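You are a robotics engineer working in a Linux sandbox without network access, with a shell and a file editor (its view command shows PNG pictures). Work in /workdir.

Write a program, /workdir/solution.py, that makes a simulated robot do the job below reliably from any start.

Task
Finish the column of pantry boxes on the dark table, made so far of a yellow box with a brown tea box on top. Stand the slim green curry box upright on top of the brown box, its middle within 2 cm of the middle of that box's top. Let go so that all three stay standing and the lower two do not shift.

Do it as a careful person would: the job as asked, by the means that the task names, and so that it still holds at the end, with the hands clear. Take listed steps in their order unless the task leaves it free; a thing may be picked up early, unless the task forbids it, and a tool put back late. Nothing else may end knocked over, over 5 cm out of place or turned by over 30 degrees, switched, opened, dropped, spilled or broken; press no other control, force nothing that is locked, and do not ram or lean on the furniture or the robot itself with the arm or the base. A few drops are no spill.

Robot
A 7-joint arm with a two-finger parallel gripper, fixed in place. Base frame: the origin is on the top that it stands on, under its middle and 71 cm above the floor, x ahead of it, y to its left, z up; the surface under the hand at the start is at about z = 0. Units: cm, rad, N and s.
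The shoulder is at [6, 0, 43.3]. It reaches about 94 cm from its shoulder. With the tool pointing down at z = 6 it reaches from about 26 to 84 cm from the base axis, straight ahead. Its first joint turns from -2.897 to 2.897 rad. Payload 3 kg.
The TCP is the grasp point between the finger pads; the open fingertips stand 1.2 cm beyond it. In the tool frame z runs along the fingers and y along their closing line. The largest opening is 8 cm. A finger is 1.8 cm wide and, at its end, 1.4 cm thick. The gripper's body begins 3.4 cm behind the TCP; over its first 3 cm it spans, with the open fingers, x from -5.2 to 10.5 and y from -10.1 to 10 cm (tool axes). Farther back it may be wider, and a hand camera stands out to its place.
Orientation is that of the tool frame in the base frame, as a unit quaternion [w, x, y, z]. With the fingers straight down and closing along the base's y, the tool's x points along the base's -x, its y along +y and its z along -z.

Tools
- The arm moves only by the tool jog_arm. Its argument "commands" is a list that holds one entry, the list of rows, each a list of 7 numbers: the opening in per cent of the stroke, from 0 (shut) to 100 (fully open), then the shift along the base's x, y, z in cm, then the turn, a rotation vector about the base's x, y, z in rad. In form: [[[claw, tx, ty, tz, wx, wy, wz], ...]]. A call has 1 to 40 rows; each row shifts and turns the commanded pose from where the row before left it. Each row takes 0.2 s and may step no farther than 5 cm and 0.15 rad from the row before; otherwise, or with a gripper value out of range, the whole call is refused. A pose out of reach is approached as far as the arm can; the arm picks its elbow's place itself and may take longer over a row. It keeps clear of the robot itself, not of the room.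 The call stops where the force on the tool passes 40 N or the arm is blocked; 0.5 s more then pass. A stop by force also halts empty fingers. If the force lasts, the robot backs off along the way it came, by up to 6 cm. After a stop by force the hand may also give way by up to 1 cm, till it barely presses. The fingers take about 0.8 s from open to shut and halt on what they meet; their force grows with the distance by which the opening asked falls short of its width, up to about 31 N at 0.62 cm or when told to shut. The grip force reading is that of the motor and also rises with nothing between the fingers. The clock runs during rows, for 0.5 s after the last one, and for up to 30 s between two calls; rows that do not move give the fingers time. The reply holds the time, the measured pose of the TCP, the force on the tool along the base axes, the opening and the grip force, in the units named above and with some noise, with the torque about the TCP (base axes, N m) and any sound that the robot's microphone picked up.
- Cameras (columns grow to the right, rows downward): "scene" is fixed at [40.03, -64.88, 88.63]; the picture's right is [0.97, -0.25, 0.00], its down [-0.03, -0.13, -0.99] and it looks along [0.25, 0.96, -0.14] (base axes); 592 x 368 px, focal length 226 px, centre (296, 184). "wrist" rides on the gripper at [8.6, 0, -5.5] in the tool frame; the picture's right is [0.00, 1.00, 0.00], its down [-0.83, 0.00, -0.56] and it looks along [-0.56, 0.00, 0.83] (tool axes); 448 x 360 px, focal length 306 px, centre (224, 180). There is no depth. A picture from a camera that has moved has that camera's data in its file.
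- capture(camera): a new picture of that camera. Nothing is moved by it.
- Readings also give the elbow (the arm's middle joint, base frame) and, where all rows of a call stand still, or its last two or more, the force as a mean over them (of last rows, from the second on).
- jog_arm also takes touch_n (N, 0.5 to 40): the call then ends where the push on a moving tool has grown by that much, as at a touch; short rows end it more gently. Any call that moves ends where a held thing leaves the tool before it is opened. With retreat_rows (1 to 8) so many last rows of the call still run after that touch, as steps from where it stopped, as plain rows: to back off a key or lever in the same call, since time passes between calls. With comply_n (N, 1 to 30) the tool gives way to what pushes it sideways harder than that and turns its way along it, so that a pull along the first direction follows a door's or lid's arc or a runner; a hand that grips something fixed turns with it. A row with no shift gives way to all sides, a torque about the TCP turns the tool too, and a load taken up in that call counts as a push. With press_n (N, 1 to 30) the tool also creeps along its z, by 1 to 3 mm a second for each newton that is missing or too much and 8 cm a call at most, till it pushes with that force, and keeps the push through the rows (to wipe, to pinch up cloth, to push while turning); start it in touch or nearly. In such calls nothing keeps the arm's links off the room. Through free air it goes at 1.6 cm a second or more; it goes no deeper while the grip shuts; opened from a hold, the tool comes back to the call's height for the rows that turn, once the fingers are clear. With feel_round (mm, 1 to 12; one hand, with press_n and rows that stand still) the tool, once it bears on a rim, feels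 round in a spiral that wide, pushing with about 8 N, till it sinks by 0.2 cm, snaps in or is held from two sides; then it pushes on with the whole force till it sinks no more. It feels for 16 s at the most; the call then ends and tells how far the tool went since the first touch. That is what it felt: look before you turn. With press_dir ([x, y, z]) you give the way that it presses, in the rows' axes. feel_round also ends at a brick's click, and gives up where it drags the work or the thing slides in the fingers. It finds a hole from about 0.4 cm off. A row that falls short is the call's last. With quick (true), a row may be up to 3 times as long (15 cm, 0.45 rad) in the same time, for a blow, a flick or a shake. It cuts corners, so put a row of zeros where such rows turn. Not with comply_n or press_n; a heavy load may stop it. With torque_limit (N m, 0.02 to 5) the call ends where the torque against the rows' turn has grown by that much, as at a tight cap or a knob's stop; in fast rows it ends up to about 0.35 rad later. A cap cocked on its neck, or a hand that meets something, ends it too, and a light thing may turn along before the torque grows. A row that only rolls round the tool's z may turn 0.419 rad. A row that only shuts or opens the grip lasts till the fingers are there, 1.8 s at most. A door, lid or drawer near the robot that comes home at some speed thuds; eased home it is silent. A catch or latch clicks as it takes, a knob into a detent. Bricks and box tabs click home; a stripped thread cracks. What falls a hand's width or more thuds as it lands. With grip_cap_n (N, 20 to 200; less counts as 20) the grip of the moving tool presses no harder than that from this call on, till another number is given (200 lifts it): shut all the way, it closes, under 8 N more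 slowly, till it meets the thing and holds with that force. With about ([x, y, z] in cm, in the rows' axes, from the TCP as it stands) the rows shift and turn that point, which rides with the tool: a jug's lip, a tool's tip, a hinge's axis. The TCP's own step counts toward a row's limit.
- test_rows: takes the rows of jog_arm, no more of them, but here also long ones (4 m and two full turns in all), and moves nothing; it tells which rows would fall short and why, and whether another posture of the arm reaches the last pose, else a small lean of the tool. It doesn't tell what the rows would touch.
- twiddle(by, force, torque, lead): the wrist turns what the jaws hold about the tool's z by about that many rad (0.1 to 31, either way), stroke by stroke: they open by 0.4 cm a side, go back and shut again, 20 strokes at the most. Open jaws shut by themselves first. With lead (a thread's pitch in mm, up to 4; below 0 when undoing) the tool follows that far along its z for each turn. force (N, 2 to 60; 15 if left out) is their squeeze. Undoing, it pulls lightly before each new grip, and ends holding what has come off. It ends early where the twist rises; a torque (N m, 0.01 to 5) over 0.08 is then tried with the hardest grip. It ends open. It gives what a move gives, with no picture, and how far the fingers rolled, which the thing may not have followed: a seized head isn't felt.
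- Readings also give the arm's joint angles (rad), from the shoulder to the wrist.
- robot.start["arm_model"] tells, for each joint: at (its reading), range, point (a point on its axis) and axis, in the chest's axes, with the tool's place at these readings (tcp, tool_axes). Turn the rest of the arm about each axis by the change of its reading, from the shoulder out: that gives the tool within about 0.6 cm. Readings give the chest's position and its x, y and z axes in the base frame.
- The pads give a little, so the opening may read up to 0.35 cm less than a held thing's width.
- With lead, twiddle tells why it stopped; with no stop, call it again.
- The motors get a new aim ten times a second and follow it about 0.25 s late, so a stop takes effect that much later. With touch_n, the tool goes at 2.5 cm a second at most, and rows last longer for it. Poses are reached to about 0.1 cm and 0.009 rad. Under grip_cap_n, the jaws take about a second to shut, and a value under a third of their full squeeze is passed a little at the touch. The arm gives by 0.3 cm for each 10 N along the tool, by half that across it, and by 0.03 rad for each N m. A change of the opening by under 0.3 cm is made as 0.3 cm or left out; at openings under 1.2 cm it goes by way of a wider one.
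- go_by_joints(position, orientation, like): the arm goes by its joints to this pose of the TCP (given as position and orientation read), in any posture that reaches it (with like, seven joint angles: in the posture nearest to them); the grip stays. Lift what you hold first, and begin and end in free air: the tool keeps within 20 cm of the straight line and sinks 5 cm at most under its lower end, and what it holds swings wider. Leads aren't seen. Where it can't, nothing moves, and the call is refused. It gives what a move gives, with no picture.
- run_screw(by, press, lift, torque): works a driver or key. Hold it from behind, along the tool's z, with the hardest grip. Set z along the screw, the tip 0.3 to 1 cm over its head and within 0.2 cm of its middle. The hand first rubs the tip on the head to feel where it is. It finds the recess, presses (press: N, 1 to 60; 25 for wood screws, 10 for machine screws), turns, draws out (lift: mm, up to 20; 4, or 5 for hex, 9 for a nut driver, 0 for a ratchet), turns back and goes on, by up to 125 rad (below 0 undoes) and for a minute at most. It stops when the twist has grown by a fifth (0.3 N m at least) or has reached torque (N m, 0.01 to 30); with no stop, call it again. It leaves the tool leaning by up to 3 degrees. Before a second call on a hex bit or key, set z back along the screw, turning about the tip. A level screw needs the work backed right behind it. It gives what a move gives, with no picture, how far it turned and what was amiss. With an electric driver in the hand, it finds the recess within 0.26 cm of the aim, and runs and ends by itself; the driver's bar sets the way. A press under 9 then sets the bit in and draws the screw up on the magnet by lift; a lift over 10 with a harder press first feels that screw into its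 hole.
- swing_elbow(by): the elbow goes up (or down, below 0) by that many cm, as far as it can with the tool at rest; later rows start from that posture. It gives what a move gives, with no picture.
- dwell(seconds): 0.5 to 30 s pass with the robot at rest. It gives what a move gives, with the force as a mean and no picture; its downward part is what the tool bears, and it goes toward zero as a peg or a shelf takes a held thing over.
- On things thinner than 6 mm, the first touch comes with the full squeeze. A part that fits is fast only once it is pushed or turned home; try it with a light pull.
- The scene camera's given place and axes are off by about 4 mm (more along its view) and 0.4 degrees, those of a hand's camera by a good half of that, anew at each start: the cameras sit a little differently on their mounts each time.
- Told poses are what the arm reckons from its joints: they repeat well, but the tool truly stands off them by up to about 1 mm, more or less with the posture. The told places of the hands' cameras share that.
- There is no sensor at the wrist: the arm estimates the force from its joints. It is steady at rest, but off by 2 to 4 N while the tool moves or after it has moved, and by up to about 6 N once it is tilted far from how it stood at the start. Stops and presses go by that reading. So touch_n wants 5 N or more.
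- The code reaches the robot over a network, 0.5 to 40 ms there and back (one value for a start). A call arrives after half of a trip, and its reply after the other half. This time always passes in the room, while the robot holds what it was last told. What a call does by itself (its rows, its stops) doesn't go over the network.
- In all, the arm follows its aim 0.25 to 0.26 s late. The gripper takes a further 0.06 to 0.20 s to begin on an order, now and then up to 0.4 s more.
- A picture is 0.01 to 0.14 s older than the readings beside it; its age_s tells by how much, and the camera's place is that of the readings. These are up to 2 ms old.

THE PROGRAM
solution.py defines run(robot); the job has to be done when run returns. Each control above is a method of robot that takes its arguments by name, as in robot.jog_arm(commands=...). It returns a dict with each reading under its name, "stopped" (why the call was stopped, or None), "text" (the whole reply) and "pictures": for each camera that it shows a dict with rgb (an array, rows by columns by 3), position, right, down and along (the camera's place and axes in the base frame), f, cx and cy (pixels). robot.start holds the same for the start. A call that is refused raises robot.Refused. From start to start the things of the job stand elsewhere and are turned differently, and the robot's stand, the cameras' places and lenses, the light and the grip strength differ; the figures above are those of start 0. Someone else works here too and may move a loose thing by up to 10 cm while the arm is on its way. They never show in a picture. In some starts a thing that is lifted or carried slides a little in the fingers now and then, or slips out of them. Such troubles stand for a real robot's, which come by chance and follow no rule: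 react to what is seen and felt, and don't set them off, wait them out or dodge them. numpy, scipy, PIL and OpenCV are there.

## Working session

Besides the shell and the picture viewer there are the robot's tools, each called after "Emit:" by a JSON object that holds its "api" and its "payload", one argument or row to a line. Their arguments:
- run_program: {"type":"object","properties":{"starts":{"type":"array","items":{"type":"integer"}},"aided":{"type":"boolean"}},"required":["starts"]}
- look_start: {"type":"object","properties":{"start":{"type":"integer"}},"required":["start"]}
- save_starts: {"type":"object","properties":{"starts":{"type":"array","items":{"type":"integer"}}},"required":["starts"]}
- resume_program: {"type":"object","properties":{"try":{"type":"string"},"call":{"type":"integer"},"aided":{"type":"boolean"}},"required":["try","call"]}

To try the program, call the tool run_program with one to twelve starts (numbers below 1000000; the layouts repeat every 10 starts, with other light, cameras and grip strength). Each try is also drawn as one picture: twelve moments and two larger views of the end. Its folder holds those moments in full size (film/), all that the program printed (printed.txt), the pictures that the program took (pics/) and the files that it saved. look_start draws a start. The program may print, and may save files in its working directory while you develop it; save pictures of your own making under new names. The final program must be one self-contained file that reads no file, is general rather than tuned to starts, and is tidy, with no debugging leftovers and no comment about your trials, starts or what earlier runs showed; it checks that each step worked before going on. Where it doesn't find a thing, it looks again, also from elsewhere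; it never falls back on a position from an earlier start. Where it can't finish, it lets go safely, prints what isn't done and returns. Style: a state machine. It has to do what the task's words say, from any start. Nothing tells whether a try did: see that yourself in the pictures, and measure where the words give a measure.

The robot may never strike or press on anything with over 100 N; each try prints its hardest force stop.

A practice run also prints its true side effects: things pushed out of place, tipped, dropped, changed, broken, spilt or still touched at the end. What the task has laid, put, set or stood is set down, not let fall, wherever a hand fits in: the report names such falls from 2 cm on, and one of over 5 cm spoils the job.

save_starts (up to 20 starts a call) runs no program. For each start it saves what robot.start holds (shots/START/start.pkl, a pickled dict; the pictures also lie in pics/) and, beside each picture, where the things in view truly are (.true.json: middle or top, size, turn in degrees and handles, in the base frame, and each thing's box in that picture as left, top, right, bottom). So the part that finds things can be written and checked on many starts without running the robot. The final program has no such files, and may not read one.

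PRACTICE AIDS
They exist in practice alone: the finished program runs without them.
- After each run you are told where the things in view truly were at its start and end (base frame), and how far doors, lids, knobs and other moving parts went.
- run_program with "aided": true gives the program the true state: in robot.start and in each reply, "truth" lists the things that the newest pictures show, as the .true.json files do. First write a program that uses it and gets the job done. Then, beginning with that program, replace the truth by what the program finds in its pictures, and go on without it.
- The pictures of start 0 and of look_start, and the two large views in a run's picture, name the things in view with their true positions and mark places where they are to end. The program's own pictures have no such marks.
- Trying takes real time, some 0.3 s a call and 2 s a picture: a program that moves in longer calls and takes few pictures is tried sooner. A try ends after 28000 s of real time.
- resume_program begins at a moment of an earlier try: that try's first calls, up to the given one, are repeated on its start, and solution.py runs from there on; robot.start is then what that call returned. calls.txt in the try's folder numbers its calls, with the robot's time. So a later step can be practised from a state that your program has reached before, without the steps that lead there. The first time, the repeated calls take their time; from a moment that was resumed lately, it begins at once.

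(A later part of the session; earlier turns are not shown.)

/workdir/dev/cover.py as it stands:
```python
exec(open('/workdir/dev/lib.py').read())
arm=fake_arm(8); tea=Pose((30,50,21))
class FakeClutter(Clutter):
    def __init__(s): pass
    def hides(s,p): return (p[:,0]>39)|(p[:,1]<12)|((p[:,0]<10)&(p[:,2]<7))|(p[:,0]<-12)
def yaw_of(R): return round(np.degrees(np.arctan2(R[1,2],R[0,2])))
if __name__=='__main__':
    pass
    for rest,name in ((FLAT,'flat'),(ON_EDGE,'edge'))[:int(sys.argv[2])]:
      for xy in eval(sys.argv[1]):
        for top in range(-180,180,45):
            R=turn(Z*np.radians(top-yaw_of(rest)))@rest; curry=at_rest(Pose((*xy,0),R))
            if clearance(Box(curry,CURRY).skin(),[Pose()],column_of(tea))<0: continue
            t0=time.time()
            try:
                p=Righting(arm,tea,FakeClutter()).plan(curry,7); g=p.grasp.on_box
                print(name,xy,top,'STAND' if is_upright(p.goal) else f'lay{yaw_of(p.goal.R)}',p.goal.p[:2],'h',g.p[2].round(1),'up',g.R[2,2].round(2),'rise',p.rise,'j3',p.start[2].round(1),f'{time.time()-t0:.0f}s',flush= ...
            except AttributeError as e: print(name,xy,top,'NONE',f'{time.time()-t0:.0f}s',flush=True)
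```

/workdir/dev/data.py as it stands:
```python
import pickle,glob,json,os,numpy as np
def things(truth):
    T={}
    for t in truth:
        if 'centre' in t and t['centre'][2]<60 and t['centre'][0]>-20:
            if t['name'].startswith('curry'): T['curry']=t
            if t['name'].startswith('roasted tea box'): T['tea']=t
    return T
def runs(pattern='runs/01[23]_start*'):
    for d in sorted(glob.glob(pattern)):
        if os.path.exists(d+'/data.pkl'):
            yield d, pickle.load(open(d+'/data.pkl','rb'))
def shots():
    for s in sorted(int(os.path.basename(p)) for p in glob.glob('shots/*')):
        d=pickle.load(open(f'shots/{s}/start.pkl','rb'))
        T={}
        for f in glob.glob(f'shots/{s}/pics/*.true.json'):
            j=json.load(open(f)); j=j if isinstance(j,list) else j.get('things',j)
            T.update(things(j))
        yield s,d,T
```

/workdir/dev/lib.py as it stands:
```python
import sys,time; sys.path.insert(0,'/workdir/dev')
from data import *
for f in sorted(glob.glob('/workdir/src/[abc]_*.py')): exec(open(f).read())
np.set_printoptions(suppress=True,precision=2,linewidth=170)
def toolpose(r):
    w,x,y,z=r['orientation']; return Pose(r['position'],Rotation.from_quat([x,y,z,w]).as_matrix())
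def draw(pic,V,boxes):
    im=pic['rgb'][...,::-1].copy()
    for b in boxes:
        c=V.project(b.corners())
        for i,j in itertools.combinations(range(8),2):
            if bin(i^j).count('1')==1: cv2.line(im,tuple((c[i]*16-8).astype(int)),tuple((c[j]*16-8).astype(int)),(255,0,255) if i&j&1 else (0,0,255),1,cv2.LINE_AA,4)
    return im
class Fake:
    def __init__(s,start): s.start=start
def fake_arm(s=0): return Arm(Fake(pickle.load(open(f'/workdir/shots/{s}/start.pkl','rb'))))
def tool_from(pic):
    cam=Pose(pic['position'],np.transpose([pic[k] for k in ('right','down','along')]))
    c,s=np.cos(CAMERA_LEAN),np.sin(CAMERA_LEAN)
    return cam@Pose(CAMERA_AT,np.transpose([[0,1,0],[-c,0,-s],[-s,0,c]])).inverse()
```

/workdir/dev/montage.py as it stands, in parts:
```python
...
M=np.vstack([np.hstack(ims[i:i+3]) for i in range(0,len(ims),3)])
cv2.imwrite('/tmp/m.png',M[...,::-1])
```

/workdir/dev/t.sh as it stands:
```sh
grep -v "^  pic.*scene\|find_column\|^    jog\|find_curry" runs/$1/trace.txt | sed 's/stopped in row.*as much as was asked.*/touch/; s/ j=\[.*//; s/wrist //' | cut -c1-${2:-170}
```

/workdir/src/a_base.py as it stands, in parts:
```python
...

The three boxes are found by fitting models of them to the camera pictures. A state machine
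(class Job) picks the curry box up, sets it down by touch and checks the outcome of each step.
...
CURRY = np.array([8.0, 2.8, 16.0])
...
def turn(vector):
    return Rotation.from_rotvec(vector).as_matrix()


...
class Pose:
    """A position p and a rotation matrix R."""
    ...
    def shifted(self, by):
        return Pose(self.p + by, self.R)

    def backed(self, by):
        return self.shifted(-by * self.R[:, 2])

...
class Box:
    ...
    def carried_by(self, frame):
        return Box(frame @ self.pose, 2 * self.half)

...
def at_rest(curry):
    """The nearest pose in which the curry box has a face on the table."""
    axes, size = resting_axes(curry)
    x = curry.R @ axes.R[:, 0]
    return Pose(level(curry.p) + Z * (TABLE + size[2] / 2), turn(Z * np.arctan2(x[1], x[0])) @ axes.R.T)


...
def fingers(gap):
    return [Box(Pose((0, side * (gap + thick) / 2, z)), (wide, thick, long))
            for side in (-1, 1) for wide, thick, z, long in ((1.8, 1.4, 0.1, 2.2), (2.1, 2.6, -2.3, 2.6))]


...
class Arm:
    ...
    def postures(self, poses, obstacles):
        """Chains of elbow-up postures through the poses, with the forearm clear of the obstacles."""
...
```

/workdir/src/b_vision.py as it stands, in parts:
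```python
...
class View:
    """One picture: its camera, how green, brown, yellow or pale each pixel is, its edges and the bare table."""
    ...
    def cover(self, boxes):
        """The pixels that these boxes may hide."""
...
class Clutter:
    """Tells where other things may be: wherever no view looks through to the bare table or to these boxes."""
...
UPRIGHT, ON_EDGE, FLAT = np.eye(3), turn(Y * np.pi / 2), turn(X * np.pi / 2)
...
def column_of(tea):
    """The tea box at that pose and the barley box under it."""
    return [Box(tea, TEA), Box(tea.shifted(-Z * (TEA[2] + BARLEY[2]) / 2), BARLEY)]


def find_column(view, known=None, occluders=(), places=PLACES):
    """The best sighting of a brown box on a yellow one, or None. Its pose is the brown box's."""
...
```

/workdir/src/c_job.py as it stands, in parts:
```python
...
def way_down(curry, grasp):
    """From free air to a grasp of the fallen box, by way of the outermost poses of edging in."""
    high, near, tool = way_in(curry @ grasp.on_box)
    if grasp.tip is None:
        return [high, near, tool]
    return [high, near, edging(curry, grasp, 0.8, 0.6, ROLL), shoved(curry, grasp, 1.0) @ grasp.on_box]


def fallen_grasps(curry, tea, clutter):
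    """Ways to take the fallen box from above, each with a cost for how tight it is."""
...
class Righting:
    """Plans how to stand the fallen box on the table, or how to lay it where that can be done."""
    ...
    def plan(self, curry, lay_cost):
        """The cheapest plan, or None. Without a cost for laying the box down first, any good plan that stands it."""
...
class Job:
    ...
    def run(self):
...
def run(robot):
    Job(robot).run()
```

```bash
cd /workdir; sh dev/t.sh 067_start220 220 | head -150; echo ======; sh dev/t.sh 068_start218 200 | head -70
```

```text
survey t=31.0 tcp=[27.25 57.49 56.45] gap=7.95
  pic 1 ['[26.4, 65.1, 4.0] yaw-2.0 tilt90']
inspect t=33.7 tcp=[42.21 52.17 51.9 ] gap=7.95
  pic 2 ['[26.4, 65.1, 4.0] yaw-2.0 tilt90']
  pic 3 ['[26.4, 65.1, 4.0] yaw-2.0 tilt90']
   find_fallen [26.42 64.95  4.  ] top[ 1.   -0.03  0.  ] front[0.03 1.   0.  ]
approach t=44.8 tcp=[32.97 62.13 48.94] gap=7.95
   PLAN (([-2.2,  0. ,  6.8]), ([ 0.97,  0.  , -0.26]), None, 'goal', ([22., 74.,  8.]), ([0., 0., 1.]), ([-0.5 , -0.87,  0.  ]), 9.0, ([ 1.57,  0.77, -0.73,  1.28,  0.7 ,  1.45, -2.3 ]), ([ 1.43,  1.08, -0.54,  1.29,  1
  pic 4 ['[26.4, 65.1, 4.0] yaw-2.0 tilt90']
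   follow_curry [26.31 64.86  4.  ] rot[ 1. 90. -1.] c0.96 e0.60 v0.78
  pic 5 ['[26.4, 65.1, 4.0] yaw-2.0 tilt90']
   follow_curry [26.38 65.01  4.  ] rot[ 1. 90. -1.] c0.81 e0.74 v1.00
take t=86.2 tcp=[33.13 64.75  6.28] gap=7.95
  pic 6 ['[26.4, 65.0, 4.0] yaw76.0 tilt90']
   find_held [-5.95  0.01  4.09] rot[-143.    0. -109.] c0.92 e0.52 v0.82
lift t=87.7 tcp=[33.14 64.75  6.29] gap=2.78
   STOP [33.28 65.31  9.63] F=[1.1, -0.6, 0.1] stopped in row 5: the held thing left the tool; the commanded pose is now the measured one
back_off t=90.1 tcp=[33.28 65.31  9.63] gap=0.0
survey t=94.3 tcp=[33.29 65.35 36.06] gap=7.98
  pic 8 ['[27.0, 65.3, 4.0] yaw89.0 tilt90']
inspect t=98.3 tcp=[34.51 57.46 54.46] gap=7.98
  pic 9 ['[27.0, 65.3, 4.0] yaw89.0 tilt90']
  pic 10 ['[27.0, 65.3, 4.0] yaw89.0 tilt90']
   find_fallen [27.01 65.15  4.  ] top[ 1.   -0.01 -0.  ] front[ 0.01  1.   -0.  ]
approach t=109.6 tcp=[33.51 62.43 48.95] gap=7.98
   PLAN (([-2.2,  0. , -3.4]), ([0.97, 0.  , 0.26]), None, 'goal', ([18., 70.,  4.]), ([ 0.86, -0.51,  0.  ]), ([0.51, 0.86, 0.  ]), 16.0, ([ 2.07,  0.56, -0.82,  1.7 ,  0.18,  0.98,  1.27]), ([ 1.96,  1.  , -0.69,  1.29
  pic 11 ['[27.0, 65.3, 4.0] yaw89.0 tilt90']
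   follow_curry [27.01 65.29  4.  ] rot[ 1. 90. -1.] c0.92 e0.44 v0.55
  pic 12 ['[27.0, 65.3, 4.0] yaw89.0 tilt90']
   follow_curry [27.13 65.32  4.  ] rot[ 1. 90. -1.] c0.92 e0.70 v1.00
take t=154.0 tcp=[23.65 65.36  6.19] gap=7.98
  pic 13 ['[27.0, 65.3, 4.0] yaw-89.0 tilt90']
   find_held [-2.83 -0.02  3.24] rot[  0. -75.   0.] c0.88 e0.59 v0.85
lift t=155.5 tcp=[23.65 65.37  6.19] gap=2.78
  pic 14 ['[27.1, 65.8, 7.0] yaw-19.0 tilt90']
   find_held [-2.86 -0.01  3.24] rot[  0. -75.   0.] c0.88 e0.63 v0.85
turn_over t=157.4 tcp=[23.68 65.81  9.17] gap=2.78
  pic 15 ['[17.8, 70.2, 8.6] yaw-6.0 tilt90']
   find_held [-2.84 -0.    3.22] rot[  0. -75.   0.] c0.85 e0.60 v0.85
  pic 16 ['[17.8, 70.1, 5.4] yaw-133.0 tilt90']
   find_held [-2.83 -0.03  3.21] rot[  0. -75.   0.] c0.85 e0.58 v0.85
   STOP [14.96 71.92  6.22] F=[0.7, -0.5, -0.4] touch
  pic 17 ['[17.9, 70.2, 4.0] yaw94.0 tilt90']
   find_held [-2.84 -0.02  3.28] rot[  0. -75.   0.] c0.86 e0.57 v0.86
release t=170.0 tcp=[14.96 71.92  6.22] gap=2.78
survey t=176.0 tcp=[13.56 72.65 35.95] gap=7.98
  pic 19 ['[17.9, 70.2, 4.0] yaw34.0 tilt90']
inspect t=185.5 tcp=[30.63 61.07 54.42] gap=7.98
  pic 20 ['[17.9, 70.2, 4.0] yaw34.0 tilt90']
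  pic 21 ['[17.9, 70.2, 4.0] yaw34.0 tilt90']
   find_fallen [17.98 70.16  4.  ] top[ 0.85 -0.52 -0.  ] front[0.52 0.85 0.  ]
approach t=196.4 tcp=[24.83 68.18 48.96] gap=7.98
   PLAN (([-2.2,  0. ,  3.4]), ([ 0.97,  0.  , -0.26]), None, 'goal', ([22., 66.,  8.]), ([0., 0., 1.]), ([0., 1., 0.]), 16.0, ([ 1.86,  0.6 , -0.73,  1.58,  0.72,  1.14, -1.68]), ([ 1.72,  0.75, -0.09,  1.63, -1.29,  1.
  pic 22 ['[17.9, 70.2, 4.0] yaw34.0 tilt90']
   follow_curry [18.03 69.92  4.  ] rot[ 24.  88. -24.] c0.96 e0.42 v0.54
  pic 23 ['[17.9, 70.2, 4.0] yaw34.0 tilt90']
   follow_curry [17.8  70.17  4.  ] rot[ 24.  88. -24.] c0.85 e0.73 v1.00
take t=217.0 tcp=[20.74 68.43  6.27] gap=7.98
  pic 24 ['[17.9, 70.2, 4.0] yaw-173.0 tilt90']
   find_held [-2.78  0.    3.21] rot[-143.   -0. -110.] c0.88 e0.54 v0.84
lift t=218.5 tcp=[20.74 68.43  6.26] gap=2.78
  pic 25 ['[17.7, 70.6, 7.0] yaw157.0 tilt90']
   find_held [-2.8  -0.03  3.21] rot[-143.   -0. -110.] c0.89 e0.58 v0.84
turn_over t=220.5 tcp=[20.55 68.84  9.25] gap=2.78
   STOP [20.58 68.63 16.85] F=[1.7, -0.7, -1.1] stopped in row 5: the held thing left the tool; the commanded pose is now the measured one
back_off t=222.2 tcp=[20.58 68.63 16.85] gap=0.0
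survey t=225.8 tcp=[20.64 68.63 35.97] gap=7.95
  pic 27 ['[19.3, 69.2, 4.0] yaw62.0 tilt90']
inspect t=230.1 tcp=[30.18 59.97 54.41] gap=7.95
  pic 28 ['[19.3, 69.2, 4.0] yaw62.0 tilt90']
  pic 29 ['[19.3, 69.2, 4.0] yaw62.0 tilt90']
   find_fallen [19.37 69.08  4.  ] top[ 0.88 -0.47  0.  ] front[0.47 0.88 0.  ]
approach t=241.1 tcp=[26.18 67.1  49.01] gap=7.95
   PLAN (([-1.2,  0. ,  3.4]), ([1., 0., 0.]), None, 'goal', ([22., 66.,  8.]), ([0., 0., 1.]), ([0., 1., 0.]), 16.0, ([ 1.92,  0.65, -0.77,  1.51,  0.48,  1.17, -1.58]), ([ 1.75,  0.86, -0.1 ,  1.58, -1.44,  1.58, -0.71
  pic 30 ['[19.3, 69.2, 4.0] yaw62.0 tilt90']
   follow_curry [19.25 69.07  4.  ] rot[ 22.  88. -22.] c0.95 e0.82 v1.00
  pic 31 ['[19.3, 69.2, 4.0] yaw62.0 tilt90']
   follow_curry [19.22 69.16  4.  ] rot[ 22.  88. -22.] c0.84 e0.68 v0.95
take t=258.0 tcp=[22.19 67.63  5.28] gap=7.95
  pic 32 ['[19.3, 69.2, 4.0] yaw-129.0 tilt90']
   find_held [-3.39  0.    1.43] rot[-127.   -0. -127.] c0.92 e0.45 v0.60
lift t=259.6 tcp=[22.19 67.64  5.28] gap=2.78
  pic 33 ['[19.2, 69.6, 7.0] yaw140.0 tilt90']
   find_held [-3.39  0.01  1.43] rot[-127.   -0. -127.] c0.92 e0.46 v0.60
turn_over t=261.6 tcp=[22.06 68.09  8.27] gap=2.78
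  pic 34 ['[22.1, 66.0, 12.6] yaw180.0 tilt0']
   find_held [-3.36  0.03  1.46] rot[-127.   -0. -127.] c0.89 e0.45 v0.58
  pic 35 ['[21.9, 66.0, 9.4] yaw180.0 tilt0']
   find_held [-3.34 -0.06  1.43] rot[-127.   -0. -127.] c0.89 e0.41 v0.58
   STOP [20.6  65.94 11.27] F=[1.2, 0.0, 1.2] touch
  pic 36 ['[22.0, 65.9, 8.0] yaw179.0 tilt0']
   find_held [-3.38  0.01  1.49] rot[-127.   -0. -127.] c0.90 e0.45 v0.59
release t=278.2 tcp=[20.6  65.94 11.27] gap=2.78
survey t=284.5 tcp=[15.01 65.96 36.03] gap=7.97
  pic 38 ['[22.0, 65.9, 8.0] yaw179.0 tilt0']
inspect t=289.2 tcp=[32.33 57.86 56.41] gap=7.97
  pic 39 ['[22.0, 65.9, 8.0] yaw179.0 tilt0']
  pic 40 ['[22.0, 65.9, 8.0] yaw179.0 tilt0']
   find_fallen [22.1  65.75  8.  ] top[0. 0. 1.] front[ 0.  1. -0.]
approach t=300.0 tcp=[28.81 63.46 49.02] gap=7.97
  pic 41 ['[22.0, 65.9, 8.0] yaw179.0 tilt0']
   follow_curry [22.05 65.78  8.  ] rot[-0.  0. -1.] c0.97 e0.81 v1.00
  pic 42 ['[22.0, 65.9, 8.0] yaw179.0 tilt0']
   follow_curry [22.05 65.87  8.  ] rot[-0.  0. -1.] c0.91 e0.72 v1.00
take t=312.0 tcp=[22.03 65.85 13.18] gap=7.97
  pic 43 ['[22.0, 65.9, 8.0] yaw179.0 tilt0']
   find_held [-0.16  0.01  5.41] rot[180.  -0.   1.] c0.91 e0.54 v0.60
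lift t=313.5 tcp=[22.03 65.87 13.2 ] gap=2.8
  pic 44 ['[21.9, 66.3, 11.0] yaw179.0 tilt0']
   find_held [-0.14  0.02  5.42] rot[180.  -0.   1.] c0.92 e0.53 v0.59
carry t=315.4 tcp=[21.91 66.31 16.18] gap=2.8
   STOP [23.7  57.17 45.03] F=[1.8, -1.0, 0.2] stopped in row 17: the held thing left the tool; the commanded pose is now the measured one
back_off t=319.6 tcp=[23.7  57.17 45.03] gap=0.0
survey t=322.4 tcp=[23.7  57.17 51.02] gap=7.98
  pic 46 ['[23.4, 69.6, 1.4] yaw180.0 tilt90']
inspect t=324.5 tcp=[32.3  57.86 56.44] gap=7.98
  pic 47 ['[23.4, 69.6, 1.4] yaw180.0 tilt90']
  pic 48 ['[23.4, 69.6, 1.4] yaw180.0 tilt90']
   find_fallen [23.46 69.42  1.4 ] top[ 0.  1. -0.] front[-0. -0. -1.]
approach t=335.4 tcp=[30.09 67.05 48.96] gap=7.98
   PLAN (([ 0.  , -1.19,  7.36]), ([0.  , 0.97, 0.26]), ([0.9, 4. , 1.2]), 'goal', ([10. , 66. ,  1.4]), ([0.87, 0.5 , 0.  ]), ([ 0.,  0., -1.]), 9.0, ([ 1.32,  0.65,  0.02,  1.39,  0.07,  0.85, -0.27]), ([ 1.48,  0.88, 
  pic 49 []
  pic 50 ['[23.4, 69.6, 1.4] yaw180.0 tilt90']
edge_in t=374.2 tcp=[23.46 75.31  7.9 ] gap=7.98
   STOP [24.35 76.83  4.5 ] F=[1.6, -0.4, 1.6] touch
   STOP [22.57 76.8   3.79] F=[1.3, -2.5, 0.5] touch
  pic 51 ['[23.7, 69.6, 1.4] yaw178.0 tilt90']
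   follow_curry [23.73 69.43  1.33] rot[-90.   1.  -1.] c0.60 e0.02 v0.01
take t=403.2 tcp=[24.4  76.64  2.59] gap=8.0
  pic 52 ['[24.1, 69.5, 1.4] yaw177.0 tilt90']
   find_held [ 6.99 -0.26 -2.22] rot[ 34. -34. -85.] c2.61 e0.01 v0.01
release t=404.3 tcp=[24.39 76.61  2.54] gap=7.98
twist_off t=406.0 tcp=[24.41 76.59  2.54] gap=8.0
survey t=410.6 tcp=[24.42 75.15 36.03] gap=8.0
  pic 54 ['[24.1, 68.8, 1.4] yaw177.0 tilt90']
inspect t=415.2 tcp=[33.47 59.52 53.84] gap=8.0
  pic 55 ['[24.1, 68.8, 1.4] yaw177.0 tilt90']
  pic 56 ['[24.1, 68.8, 1.4] yaw177.0 tilt90']
   find_fallen [24.19 68.59  1.4 ] top[0.05 1.   0.  ] front[-0.  0. -1.]
approach t=426.3 tcp=[30.79 66.12 49.06] gap=8.0
   PLAN (([-0.  , -1.19, -0.56]), ([-0.  ,  0.97, -0.26]), ([0.9, 4. , 1.2]), 'goal', ([16. , 70. ,  1.4]), ([ 1.  , -0.05,  0.  ]), ([ 0.,  0., -1.]), 9.0, ([ 1.34,  0.85, -0.02,  0.92, -0.03,  1.63, -3.34]), ([ 1.85,  
  pic 57 ['[24.1, 68.8, 1.4] yaw177.0 tilt90']
  pic 58 ['[24.1, 68.8, 1.4] yaw177.0 tilt90']
   follow_curry [24.13 68.64  1.4 ] rot[-90.   2.  -2.] c0.86 e0.46 v0.80
edge_in t=465.9 tcp=[24.2  69.41  7.96] gap=8.0
   STOP [23.26 68.19  4.48] F=[0.0, -0.6, 3.3] touch
   STOP [25.06 68.05  3.82] F=[1.6, -2.5, 2.1] touch
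  pic 59 ['[23.8, 68.9, 1.4] yaw177.0 tilt90']
   follow_curry [23.79 68.69  1.31] rot[-90.   2.  -2.] c0.90 e0.33 v0.65
take t=493.6 tcp=[23.13 68.28  2.61] gap=8.02
======
survey t=36.8 tcp=[34.83 59.43 56.44] gap=7.97
  pic 1 ['[29.9, 66.5, 1.4] yaw-180.0 tilt90']
inspect t=39.8 tcp=[42.19 52.17 51.89] gap=7.97
  pic 2 ['[29.9, 66.5, 1.4] yaw-180.0 tilt90']
  pic 3 ['[29.9, 66.5, 1.4] yaw-180.0 tilt90']
   find_fallen [29.96 66.44  1.4 ] top[0.01 1.   0.  ] front[ 0.  0. -1.]
approach t=51.1 tcp=[36.24 63.96 49.  ] gap=7.97
   PLAN None
let_go t=51.1 tcp=[36.24 63.96 49.  ] gap=7.97
```

View /workdir/runs/067_start220/film.png

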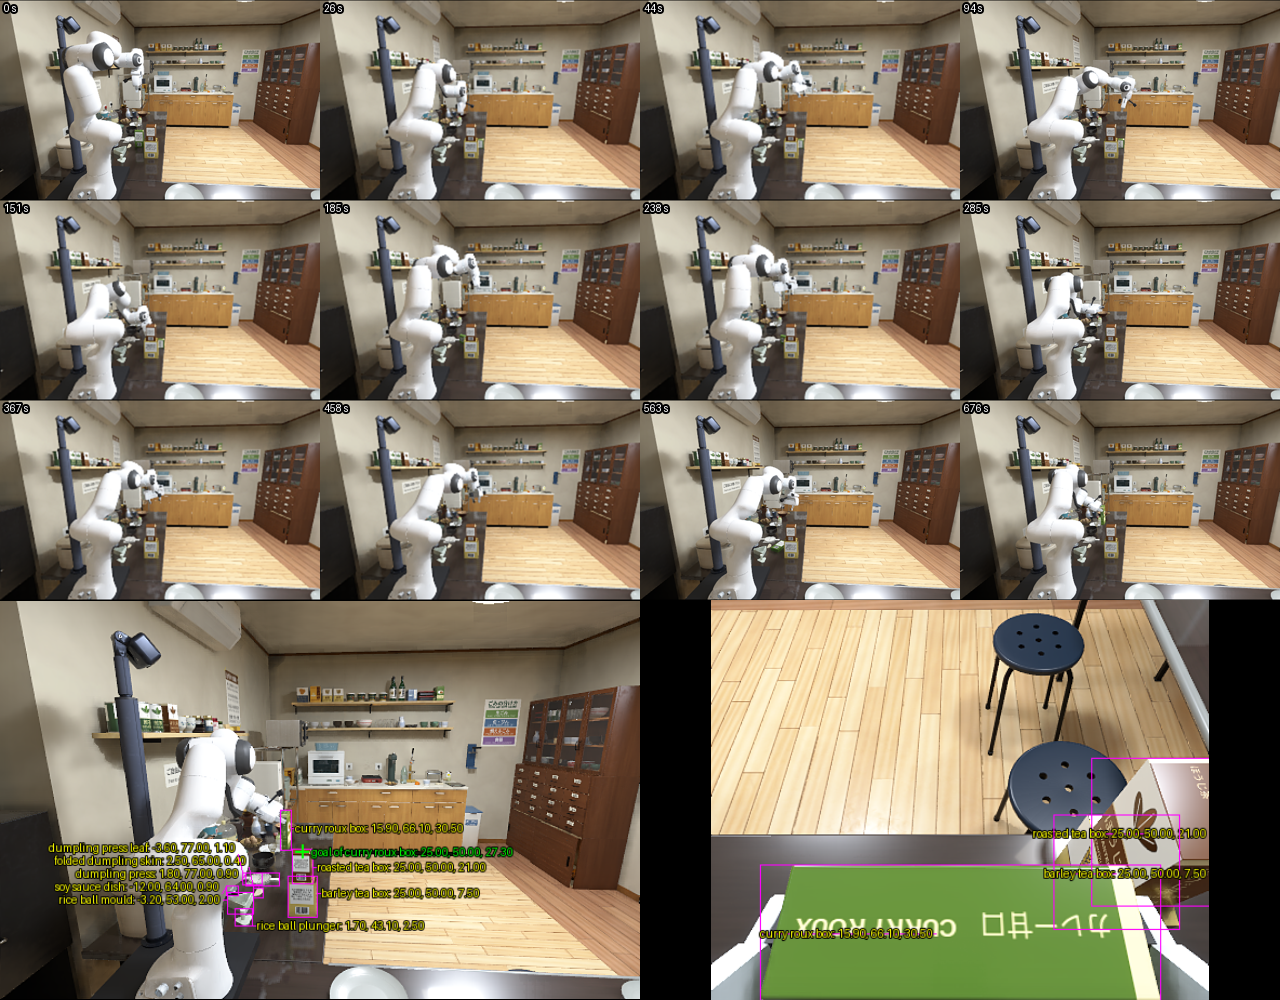

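```bash
cd /workdir && sed -n '/^take t=493.6/,$p' runs/067_start220/trace.txt | cut -c1-230
```

```text
take t=493.6 tcp=[23.13 68.28  2.61] gap=8.02 j=[ 1.31  1.31  0.05  0.97 -0.11  1.13 -3.28]
  pic 60 wrist ['[23.2, 68.9, 1.4] yaw177.0 tilt90']
   find_held [0.71 0.07 1.11] rot[80. 80. 61.] c0.93 e0.30 v0.62
lift t=494.9 tcp=[23.13 68.26  2.52] gap=7.98 j=[ 1.31  1.31  0.05  0.96 -0.11  1.13 -3.28]
  pic 61 wrist ['[23.2, 69.2, 4.0] yaw177.0 tilt90']
   find_held [0.7  0.04 1.14] rot[80. 80. 61.] c0.92 e0.29 v0.62
turn_over t=497.0 tcp=[23.16 68.56  5.16] gap=7.98 j=[ 1.3   1.25  0.06  1.   -0.12  1.15 -3.28]
back_off t=500.6 tcp=[18.84 67.44  9.31] gap=2.02 j=[ 1.44  1.08 -0.12  1.22  0.2   1.13 -2.9 ]
survey t=504.8 tcp=[18.88 67.42 36.08] gap=7.98 j=[ 1.44  0.7  -0.12  1.18  0.15  1.54 -2.85]
  pic 62 scene ['[19.2, 67.7, 1.4] yaw150.0 tilt90']
   find_curry [19.91 61.99  1.4 ] rot[ 47. -96. -96.] c0.76 e0.60 v0.17
  pic 63 wrist ['[19.2, 67.7, 1.4] yaw150.0 tilt90']
   find_column [25.11 49.83 21.  ] rot[ 0.  0. -1.] c0.78 e0.79 v1.00
   find_curry [19.4 67.4  1.4] rot[-88.  24. -24.] c0.91 e0.82 v1.00
inspect t=508.4 tcp=[32.87 59.37 53.08] gap=7.98 j=[ 1.24  0.22 -0.03  1.56 -0.28  1.27 -1.85]
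  pic 64 wrist ['[19.2, 67.7, 1.4] yaw150.0 tilt90']
  pic 65 wrist ['[19.2, 67.7, 1.4] yaw150.0 tilt90']
   find_fallen [19.3  67.51  1.4 ] top[0.5  0.86 0.  ] front[ 0.  0. -1.]
approach t=519.4 tcp=[26.06 65.48 49.04] gap=7.98 j=[ 1.31  0.43  0.06  1.35 -0.32  1.4  -1.44]
   PLAN (([ 0.  , -1.19, -0.56]), ([ 0.  ,  0.97, -0.26]), ([-0.9, -4. ,  1.2]), 'goal', ([12. , 68. ,  1.4]), ([ 1., -0.,  0.]), ([ 0.,  0., -1.]), 9.0, ([1.34, 0.72, 0.02, 1.15, 0.07, 1.52, 0.3 ]), ([1.4 , 0.88, 0.05, 1.57, 0.33
  pic 66 wrist ['[19.2, 67.7, 1.4] yaw150.0 tilt90']
   follow_curry [19.21 67.54  1.4 ] rot[-88.  23. -23.] c0.95 e0.85 v1.00
  pic 67 wrist ['[13.0, 64.0, 1.4] yaw155.0 tilt90']
   follow_curry [18.03 66.65  1.4 ] rot[-81.  47. -47.] c0.09 e0.23 v0.94
survey t=563.0 tcp=[19.68 68.23 35.95] gap=7.98 j=[1.33 0.72 0.03 1.15 0.06 1.52 0.29]
  pic 68 scene ['[12.4, 63.6, 1.4] yaw155.0 tilt90']
   find_curry [12.31 63.67  1.4 ] rot[-88.  21. -21.] c0.78 e0.72 v0.76
  pic 69 wrist ['[12.4, 63.6, 1.4] yaw155.0 tilt90']
   find_column [25.05 49.81 21.  ] rot[ 0.  0. -0.] c0.77 e0.77 v1.00
   find_curry [12.6  63.39  1.4 ] rot[-88.  20. -20.] c0.91 e0.82 v1.00
inspect t=568.7 tcp=[27.47 56.78 53.15] gap=7.98 j=[ 1.21  0.08  0.08  1.74 -0.3   1.25 -1.76]
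  pic 70 wrist ['[12.4, 63.6, 1.4] yaw155.0 tilt90']
  pic 71 wrist ['[12.4, 63.6, 1.4] yaw155.0 tilt90']
   find_fallen [12.52 63.51  1.4 ] top[ 0.42  0.91 -0.  ] front[-0. -0. -1.]
approach t=579.3 tcp=[19.42 62.04 49.  ] gap=7.98 j=[ 1.38  0.25  0.07  1.61 -0.32  1.32 -1.41]
   PLAN (([-0.  , -1.19,  6.24]), ([-0.  ,  0.97, -0.26]), ([ 0.9, -4. ,  1.2]), 'goal', ([22., 66.,  8.]), ([0., 0., 1.]), ([ 1., -0.,  0.]), 16.0, ([ 1.4 ,  0.8 ,  0.02,  1.02,  0.06,  1.58, -2.87]), ([ 1.7 ,  0.69, -0.08,  1.65
  pic 72 wrist ['[12.4, 63.6, 1.4] yaw155.0 tilt90']
   follow_curry [12.57 63.41  1.4 ] rot[-88.  20. -20.] c0.95 e0.54 v0.68
  pic 73 wrist ['[12.4, 63.6, 1.4] yaw155.0 tilt90']
   follow_curry [12.48 63.55  1.4 ] rot[-88.  20. -20.] c0.87 e0.70 v1.00
edge_in t=591.6 tcp=[15.74 70.4   7.84] gap=7.98 j=[ 1.37  1.2   0.08  1.04 -0.02  1.16 -2.86]
   STOP [15.96 68.86  4.49] F=[1.3, -1.7, 2.1] stopped in row 13: the force on the tool changed by as much as was asked; the commanded pose now lies on the row's line, as far along as the tool got
   STOP [14.29 69.68  3.79] F=[0.7, -1.7, 1.1] stopped in row 20: the force on the tool changed by as much as was asked; the commanded pose now lies on the row's line, as far along as the tool got
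    jog [14.37 69.57  4.11] y[ 90.25 -42.34   7.9 ] F=[0.5, -2.0, 1.5] M=[0.33, 0.08, 0.06] g=7.98
    jog [15.39 68.96  4.15] y[ 89.1  -44.72   7.8 ] F=[1.0, -1.3, 2.1] M=[0.3, 0.19, 0.0] g=7.98
  pic 74 wrist ['[12.8, 63.6, 1.4] yaw153.0 tilt90']
   follow_curry [12.74 63.45  1.33] rot[-88.  22. -22.] c0.87 e0.64 v1.00
    jog [15.7  68.59  4.11] y[ 87.51 -48.39   0.79] F=[-0.5, -0.8, 7.1] M=[0.17, -0.1, -0.06] g=7.98
    jog [15.79 68.52  3.66] y[ 87.47 -48.46   0.25] F=[1.3, -1.3, 2.7] M=[0.24, 0.25, 0.03] g=8.0
    jog [15.77 68.52  3.44] y[ 87.47 -48.46   0.25] F=[1.6, -0.9, 5.0] M=[0.26, 0.17, 0.0] g=8.0
    jog [15.8  68.58  3.12] y[ 87.49 -48.43   0.52] F=[1.4, -1.1, 6.3] M=[0.19, 0.17, 0.06] g=8.0
    jog [15.82 68.53  2.93] y[ 87.36 -48.66   0.55] F=[2.4, -2.4, 7.1] M=[0.16, 0.11, 0.01] g=8.0
    jog [15.8  68.53  2.58] y[ 87.47 -48.46   0.25] F=[0.5, -3.5, 8.4] M=[0.21, 0.16, 0.08] g=8.0
take t=620.4 tcp=[15.8  68.53  2.58] gap=8.0 j=[ 1.35  1.25  0.09  1.1  -0.    1.05 -2.81]
  pic 75 wrist ['[13.0, 63.4, 1.4] yaw151.0 tilt90']
   find_held [-5.51  0.08  2.8 ] rot[80. 80. 62.] c0.89 e0.51 v0.89
lift t=621.5 tcp=[15.8  68.54  2.55] gap=7.98 j=[ 1.35  1.25  0.09  1.1  -0.    1.05 -2.81]
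  pic 76 wrist ['[12.8, 63.9, 2.9] yaw151.0 tilt79']
   find_held [-5.    0.1   4.09] rot[88. 88. 55.] c0.88 e0.68 v0.97
turn_over t=623.5 tcp=[15.48 68.85  5.42] gap=7.98 j=[ 1.35  1.18  0.1   1.15 -0.01  1.07 -2.81]
  pic 77 wrist ['[22.0, 66.0, 12.8] yaw90.0 tilt0']
   find_held [-4.9   0.06  4.17] rot[88. 88. 55.] c0.76 e0.65 v0.97
  pic 78 wrist ['[21.9, 66.0, 9.4] yaw90.0 tilt1']
   find_held [-4.87  0.08  4.15] rot[88. 88. 55.] c0.73 e0.65 v0.97
   STOP [20.49 66.11 14.02] F=[1.5, -1.4, 1.3] stopped in row 15: the force on the tool changed by as much as was asked; the commanded pose now lies on the row's line, as far along as the tool got
  pic 79 wrist ['[22.0, 66.0, 8.0] yaw90.0 tilt0']
   find_held [-4.87  0.08  4.14] rot[88. 88. 55.] c0.73 e0.66 v0.97
release t=640.2 tcp=[20.49 66.11 14.02] gap=7.98 j=[ 1.6   0.96 -0.02  1.53 -1.25  1.23 -0.7 ]
twist_off t=641.6 tcp=[20.49 66.1  14.01] gap=8.0 j=[ 1.6   0.96 -0.02  1.53 -1.25  1.23 -0.7 ]
    jog [20.47 66.06 14.36] y[   0.11 -100.     -0.17] F=[2.2, -0.6, -1.2] M=[0.12, 0.04, 0.09] g=8.0
  pic 80 wrist ['[21.5, 66.1, 8.1] yaw90.0 tilt1']
   find_held [-4.78  0.1   4.61] rot[92. 92. 51.] c0.79 e0.60 v0.95
    jog [20.44 66.06 14.77] y[  -0.55 -100.      0.13] F=[1.7, -2.5, -1.7] M=[0.07, -0.09, 0.25] g=8.0
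  pic 81 wrist ['[21.4, 66.0, 8.0] yaw90.0 tilt0']
   find_held [-5.51  0.13  4.45] rot[91. 91. 52.] c0.90 e0.71 v0.95
    jog [20.42 66.13 15.22] y[  -0.45 -100.     -0.04] F=[1.1, -0.8, 0.9] M=[-0.03, -0.03, 0.03] g=8.0
  pic 82 wrist ['[21.3, 66.1, 8.0] yaw90.0 tilt0']
   find_held [-5.96  0.09  4.49] rot[91. 91. 52.] c0.91 e0.72 v0.95
    jog [20.4  66.05 15.65] y[  -0.17 -100.     -0.11] F=[1.4, -1.4, 0.2] M=[-0.05, -0.09, 0.22] g=8.0
  pic 83 wrist ['[20.8, 66.0, 8.0] yaw90.0 tilt0']
   find_held [-6.66  0.08  3.98] rot[89. 89. 54.] c0.94 e0.69 v0.94
    jog [20.39 66.07 16.  ] y[  -0.21 -100.      0.34] F=[2.1, -1.0, -2.9] M=[0.0, -0.1, 0.13] g=8.0
  pic 84 wrist ['[20.6, 66.1, 8.0] yaw90.0 tilt1']
   find_held [ 7.44  0.27 -6.5 ] rot[-80. -80.  62.] c0.73 e0.00 v0.01
    jog [20.46 66.15 12.54] y[  -0.28 -100.      0.06] F=[2.1, -0.9, 3.1] M=[0.22, -0.12, 0.12] g=8.0
let_go t=674.7 tcp=[15.62 66.16 35.99] gap=8.0 j=[ 1.63  0.55  0.07  1.65 -1.17  1.42 -0.94]
```

```bash
cd /workdir && cat > /tmp/d1.py <<'EOF'
exec(open('/workdir/dev/cover.py').read().split("if __name__")[0])
import collections
def diag(xy, top, col):
    tea=Pose((col,50,21)); column=column_of(tea)
    R=turn(Z*np.radians(top-yaw_of(FLAT)))@FLAT; curry=at_rest(Pose((*xy,0),R))
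    gs=sorted(fallen_grasps(curry,tea,FakeClutter()),key=lambda o:o[0])
    print(xy,top,len(gs),'grasps')
    seen=set()
    for c,g in gs:
        key=(round(g.on_box.p[2],1),round(g.on_box.R[2,2],2),round(g.on_box.R[2,0]))
        if key in seen: continue
        seen.add(key)
        wd=way_down(curry,g); lifted=[(curry@g.on_box).shifted(r*Z) for r in Righting.RISES]
        far=max(np.linalg.norm(p.backed(21).p-arm.points[0]) for p in wd+lifted)
        a=next(arm.postures(wd+lifted,column),None) is not None
        b=next(arm.postures(wd+lifted,[]),None) is not None
        d=next(arm.postures(wd[1:],column),None) is not None
        print(f'  c{c:.1f} h{key[0]} up{key[1]} cam{key[2]} far{far:.1f} ok={a} nocol={b} lowonly={d}')
diag((29.9,66.5),90,30)
EOF
time python /tmp/d1.py
```

```text
(29.9, 66.5) 90 46 grasps
  c0.0 h-7.4 up-0.26 cam1 far72.2 ok=False nocol=True lowonly=False
  c0.0 h-4.0 up-0.26 cam1 far75.3 ok=True nocol=True lowonly=True
  c0.0 h-0.6 up-0.26 cam1 far78.3 ok=True nocol=True lowonly=True
  c0.0 h2.8 up-0.26 cam1 far81.3 ok=False nocol=False lowonly=False
  c0.0 h6.2 up-0.26 cam1 far84.5 ok=False nocol=False lowonly=False
  c0.0 h0.6 up0.26 cam1 far69.5 ok=False nocol=True lowonly=False
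  c0.0 h4.0 up0.26 cam1 far72.4 ok=False nocol=True lowonly=False
  c0.0 h7.4 up0.26 cam1 far75.3 ok=False nocol=True lowonly=False
  c0.4 h4.0 up0.26 cam-1 far72.4 ok=True nocol=True lowonly=True
  c0.4 h7.4 up0.26 cam-1 far75.3 ok=True nocol=True lowonly=True
  c0.4 h-0.6 up-0.26 cam-1 far78.3 ok=True nocol=True lowonly=True
  c0.5 h2.8 up-0.26 cam-1 far81.3 ok=False nocol=False lowonly=False
  c0.5 h6.2 up-0.26 cam-1 far84.5 ok=False nocol=False lowonly=False
  c0.5 h-0.2 up-0.5 cam1 far84.9 ok=False nocol=False lowonly=False
  c0.5 h3.2 up-0.5 cam1 far88.1 ok=False nocol=False lowonly=False
  c0.6 h6.6 up-0.5 cam1 far91.3 ok=False nocol=False lowonly=False
  c0.9 h-3.6 up-0.5 cam-1 far81.7 ok=False nocol=False lowonly=False
  c0.9 h-0.2 up-0.5 cam-1 far84.9 ok=False nocol=False lowonly=False
  c1.1 h3.2 up-0.5 cam-1 far88.1 ok=False nocol=False lowonly=False
  c1.1 h6.6 up-0.5 cam-1 far91.3 ok=False nocol=False lowonly=False
  c1.8 h3.6 up-0.71 cam-1 far94.6 ok=False nocol=False lowonly=False
  c1.8 h7.0 up-0.71 cam-1 far97.8 ok=False nocol=False lowonly=False
  c2.2 h7.0 up0.5 cam1 far71.0 ok=False nocol=False lowonly=False
real	0m4.802s
user	0m4.357s
sys	0m0.214s
```

```bash
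cd /workdir && cat > /tmp/d2.py <<'EOF'
import sys; sys.argv=['x']
exec(open('/workdir/dev/lib.py').read())
def view_of(x): return View(x['pictures']['wrist'],[f.carried_by(tool_from(x['pictures']['wrist'])) for f in fingers(8)])
P=pickle.load(open('runs/068_start218/pics.pkl','rb'))
V=[view_of(x) for x in P[1:4]]
tea=find_column(V[0]).pose; curry=at_rest(Pose((29.96,66.44,0),turn(X*-np.pi/2)))
print(curry.R)
cl=Clutter(V,[Box(curry,CURRY)])
arm=fake_arm(8)
r=Righting(arm,tea,cl)
print(r.spots)
xs=np.arange(-15,50,1.); ys=np.arange(20,100,1.)
G=np.array([(x,y,0) for x in xs for y in ys]); H=cl.hides(G).reshape(len(xs),len(ys))
im=cv2.resize(np.uint8(H[::-1,::-1])*255,None,fx=5,fy=5,interpolation=0)
ims=[np.vstack([np.array(x['pictures']['wrist']['rgb'])[...,::-1],np.repeat(np.uint8(v.bare)[...,None]*255,3,2)]) for x,v in zip(P[1:4],V)]
M=np.hstack(ims); I=np.zeros((720,400,3),np.uint8); I[:im.shape[0],:im.shape[1]]=im[...,None]
cv2.imwrite('/tmp/m.png',np.hstack([M,I]))
import cProfile
cProfile.run('print(r.plan(curry,7))','/tmp/prof'); print(r.standable)
import pstats; pstats.Stats('/tmp/prof').sort_stats('cumtime').print_stats(18)
EOF
time python /tmp/d2.py | cut -c1-200
```

```text
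[[ 1.  0.  0.]
 [-0.  0.  1.]
 [ 0. -1.  0.]]
[(np.float64(0.0), array([20., 64.,  0.])), (np.float64(0.07116197433820215), array([26., 66.,  0.])), (np.float64(1.009720861385392), array([16., 58.,  0.])), (np.float64(1.060583191298325), array([2
None
{(np.float64(26.0), np.float64(66.0), np.float64(1.4), np.float64(0.0), np.float64(1.0), np.float64(0.0)): False, (np.float64(26.0), np.float64(66.0), np.float64(1.4), np.float64(0.5), np.float64(0.9)
Sun Dec 27 06:03:56 2026    /tmp/prof

         37634988 function calls (37634707 primitive calls) in 176.143 seconds

   Ordered by: cumulative time
   List reduced from 194 to 18 due to restriction <18>

   ncalls  tottime  percall  cumtime  percall filename:lineno(function)
        1    0.000    0.000  176.143  176.143 {built-in method builtins.exec}
        1    0.000    0.000  176.143  176.143 <string>:1(<module>)
     48/1    0.043    0.001  176.143  176.143 <string>:219(plan)
   282/56    0.025    0.000  174.552    3.117 <string>:207(carrying_plans)
      423    0.011    0.000  101.853    0.241 <string>:201(can_stand_from)
     2817    1.042    0.000   89.911    0.032 <string>:92(fallen_grasps)
      881    0.050    0.000   68.407    0.078 <string>:191(swing)
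     1249    0.163    0.000   56.885    0.046 <string>:264(postures)
     5901    6.182    0.001   52.928    0.009 <string>:248(posture)
   109818    0.777    0.000   45.022    0.000 {built-in method builtins.min}
    43151    0.224    0.000   40.274    0.001 <string>:125(clearance)
   300308    1.474    0.000   39.485    0.000 <string>:127(<genexpr>)
   140926   12.106    0.000   39.141    0.000 <string>:46(turn_between)
   340474   23.767    0.000   29.975    0.000 <string>:120(distance)
     3840    0.480    0.000   26.239    0.007 <string>:92(sweep)
    76800    1.686    0.000   21.780    0.000 <string>:82(toward)
    81124   13.997    0.000   21.119    0.000 <string>:239(forward)
      989    0.035    0.000   20.264    0.020 <string>:301(swing_is_clear)


real	2m58.004s
user	2m55.323s
sys	0m0.153s
```

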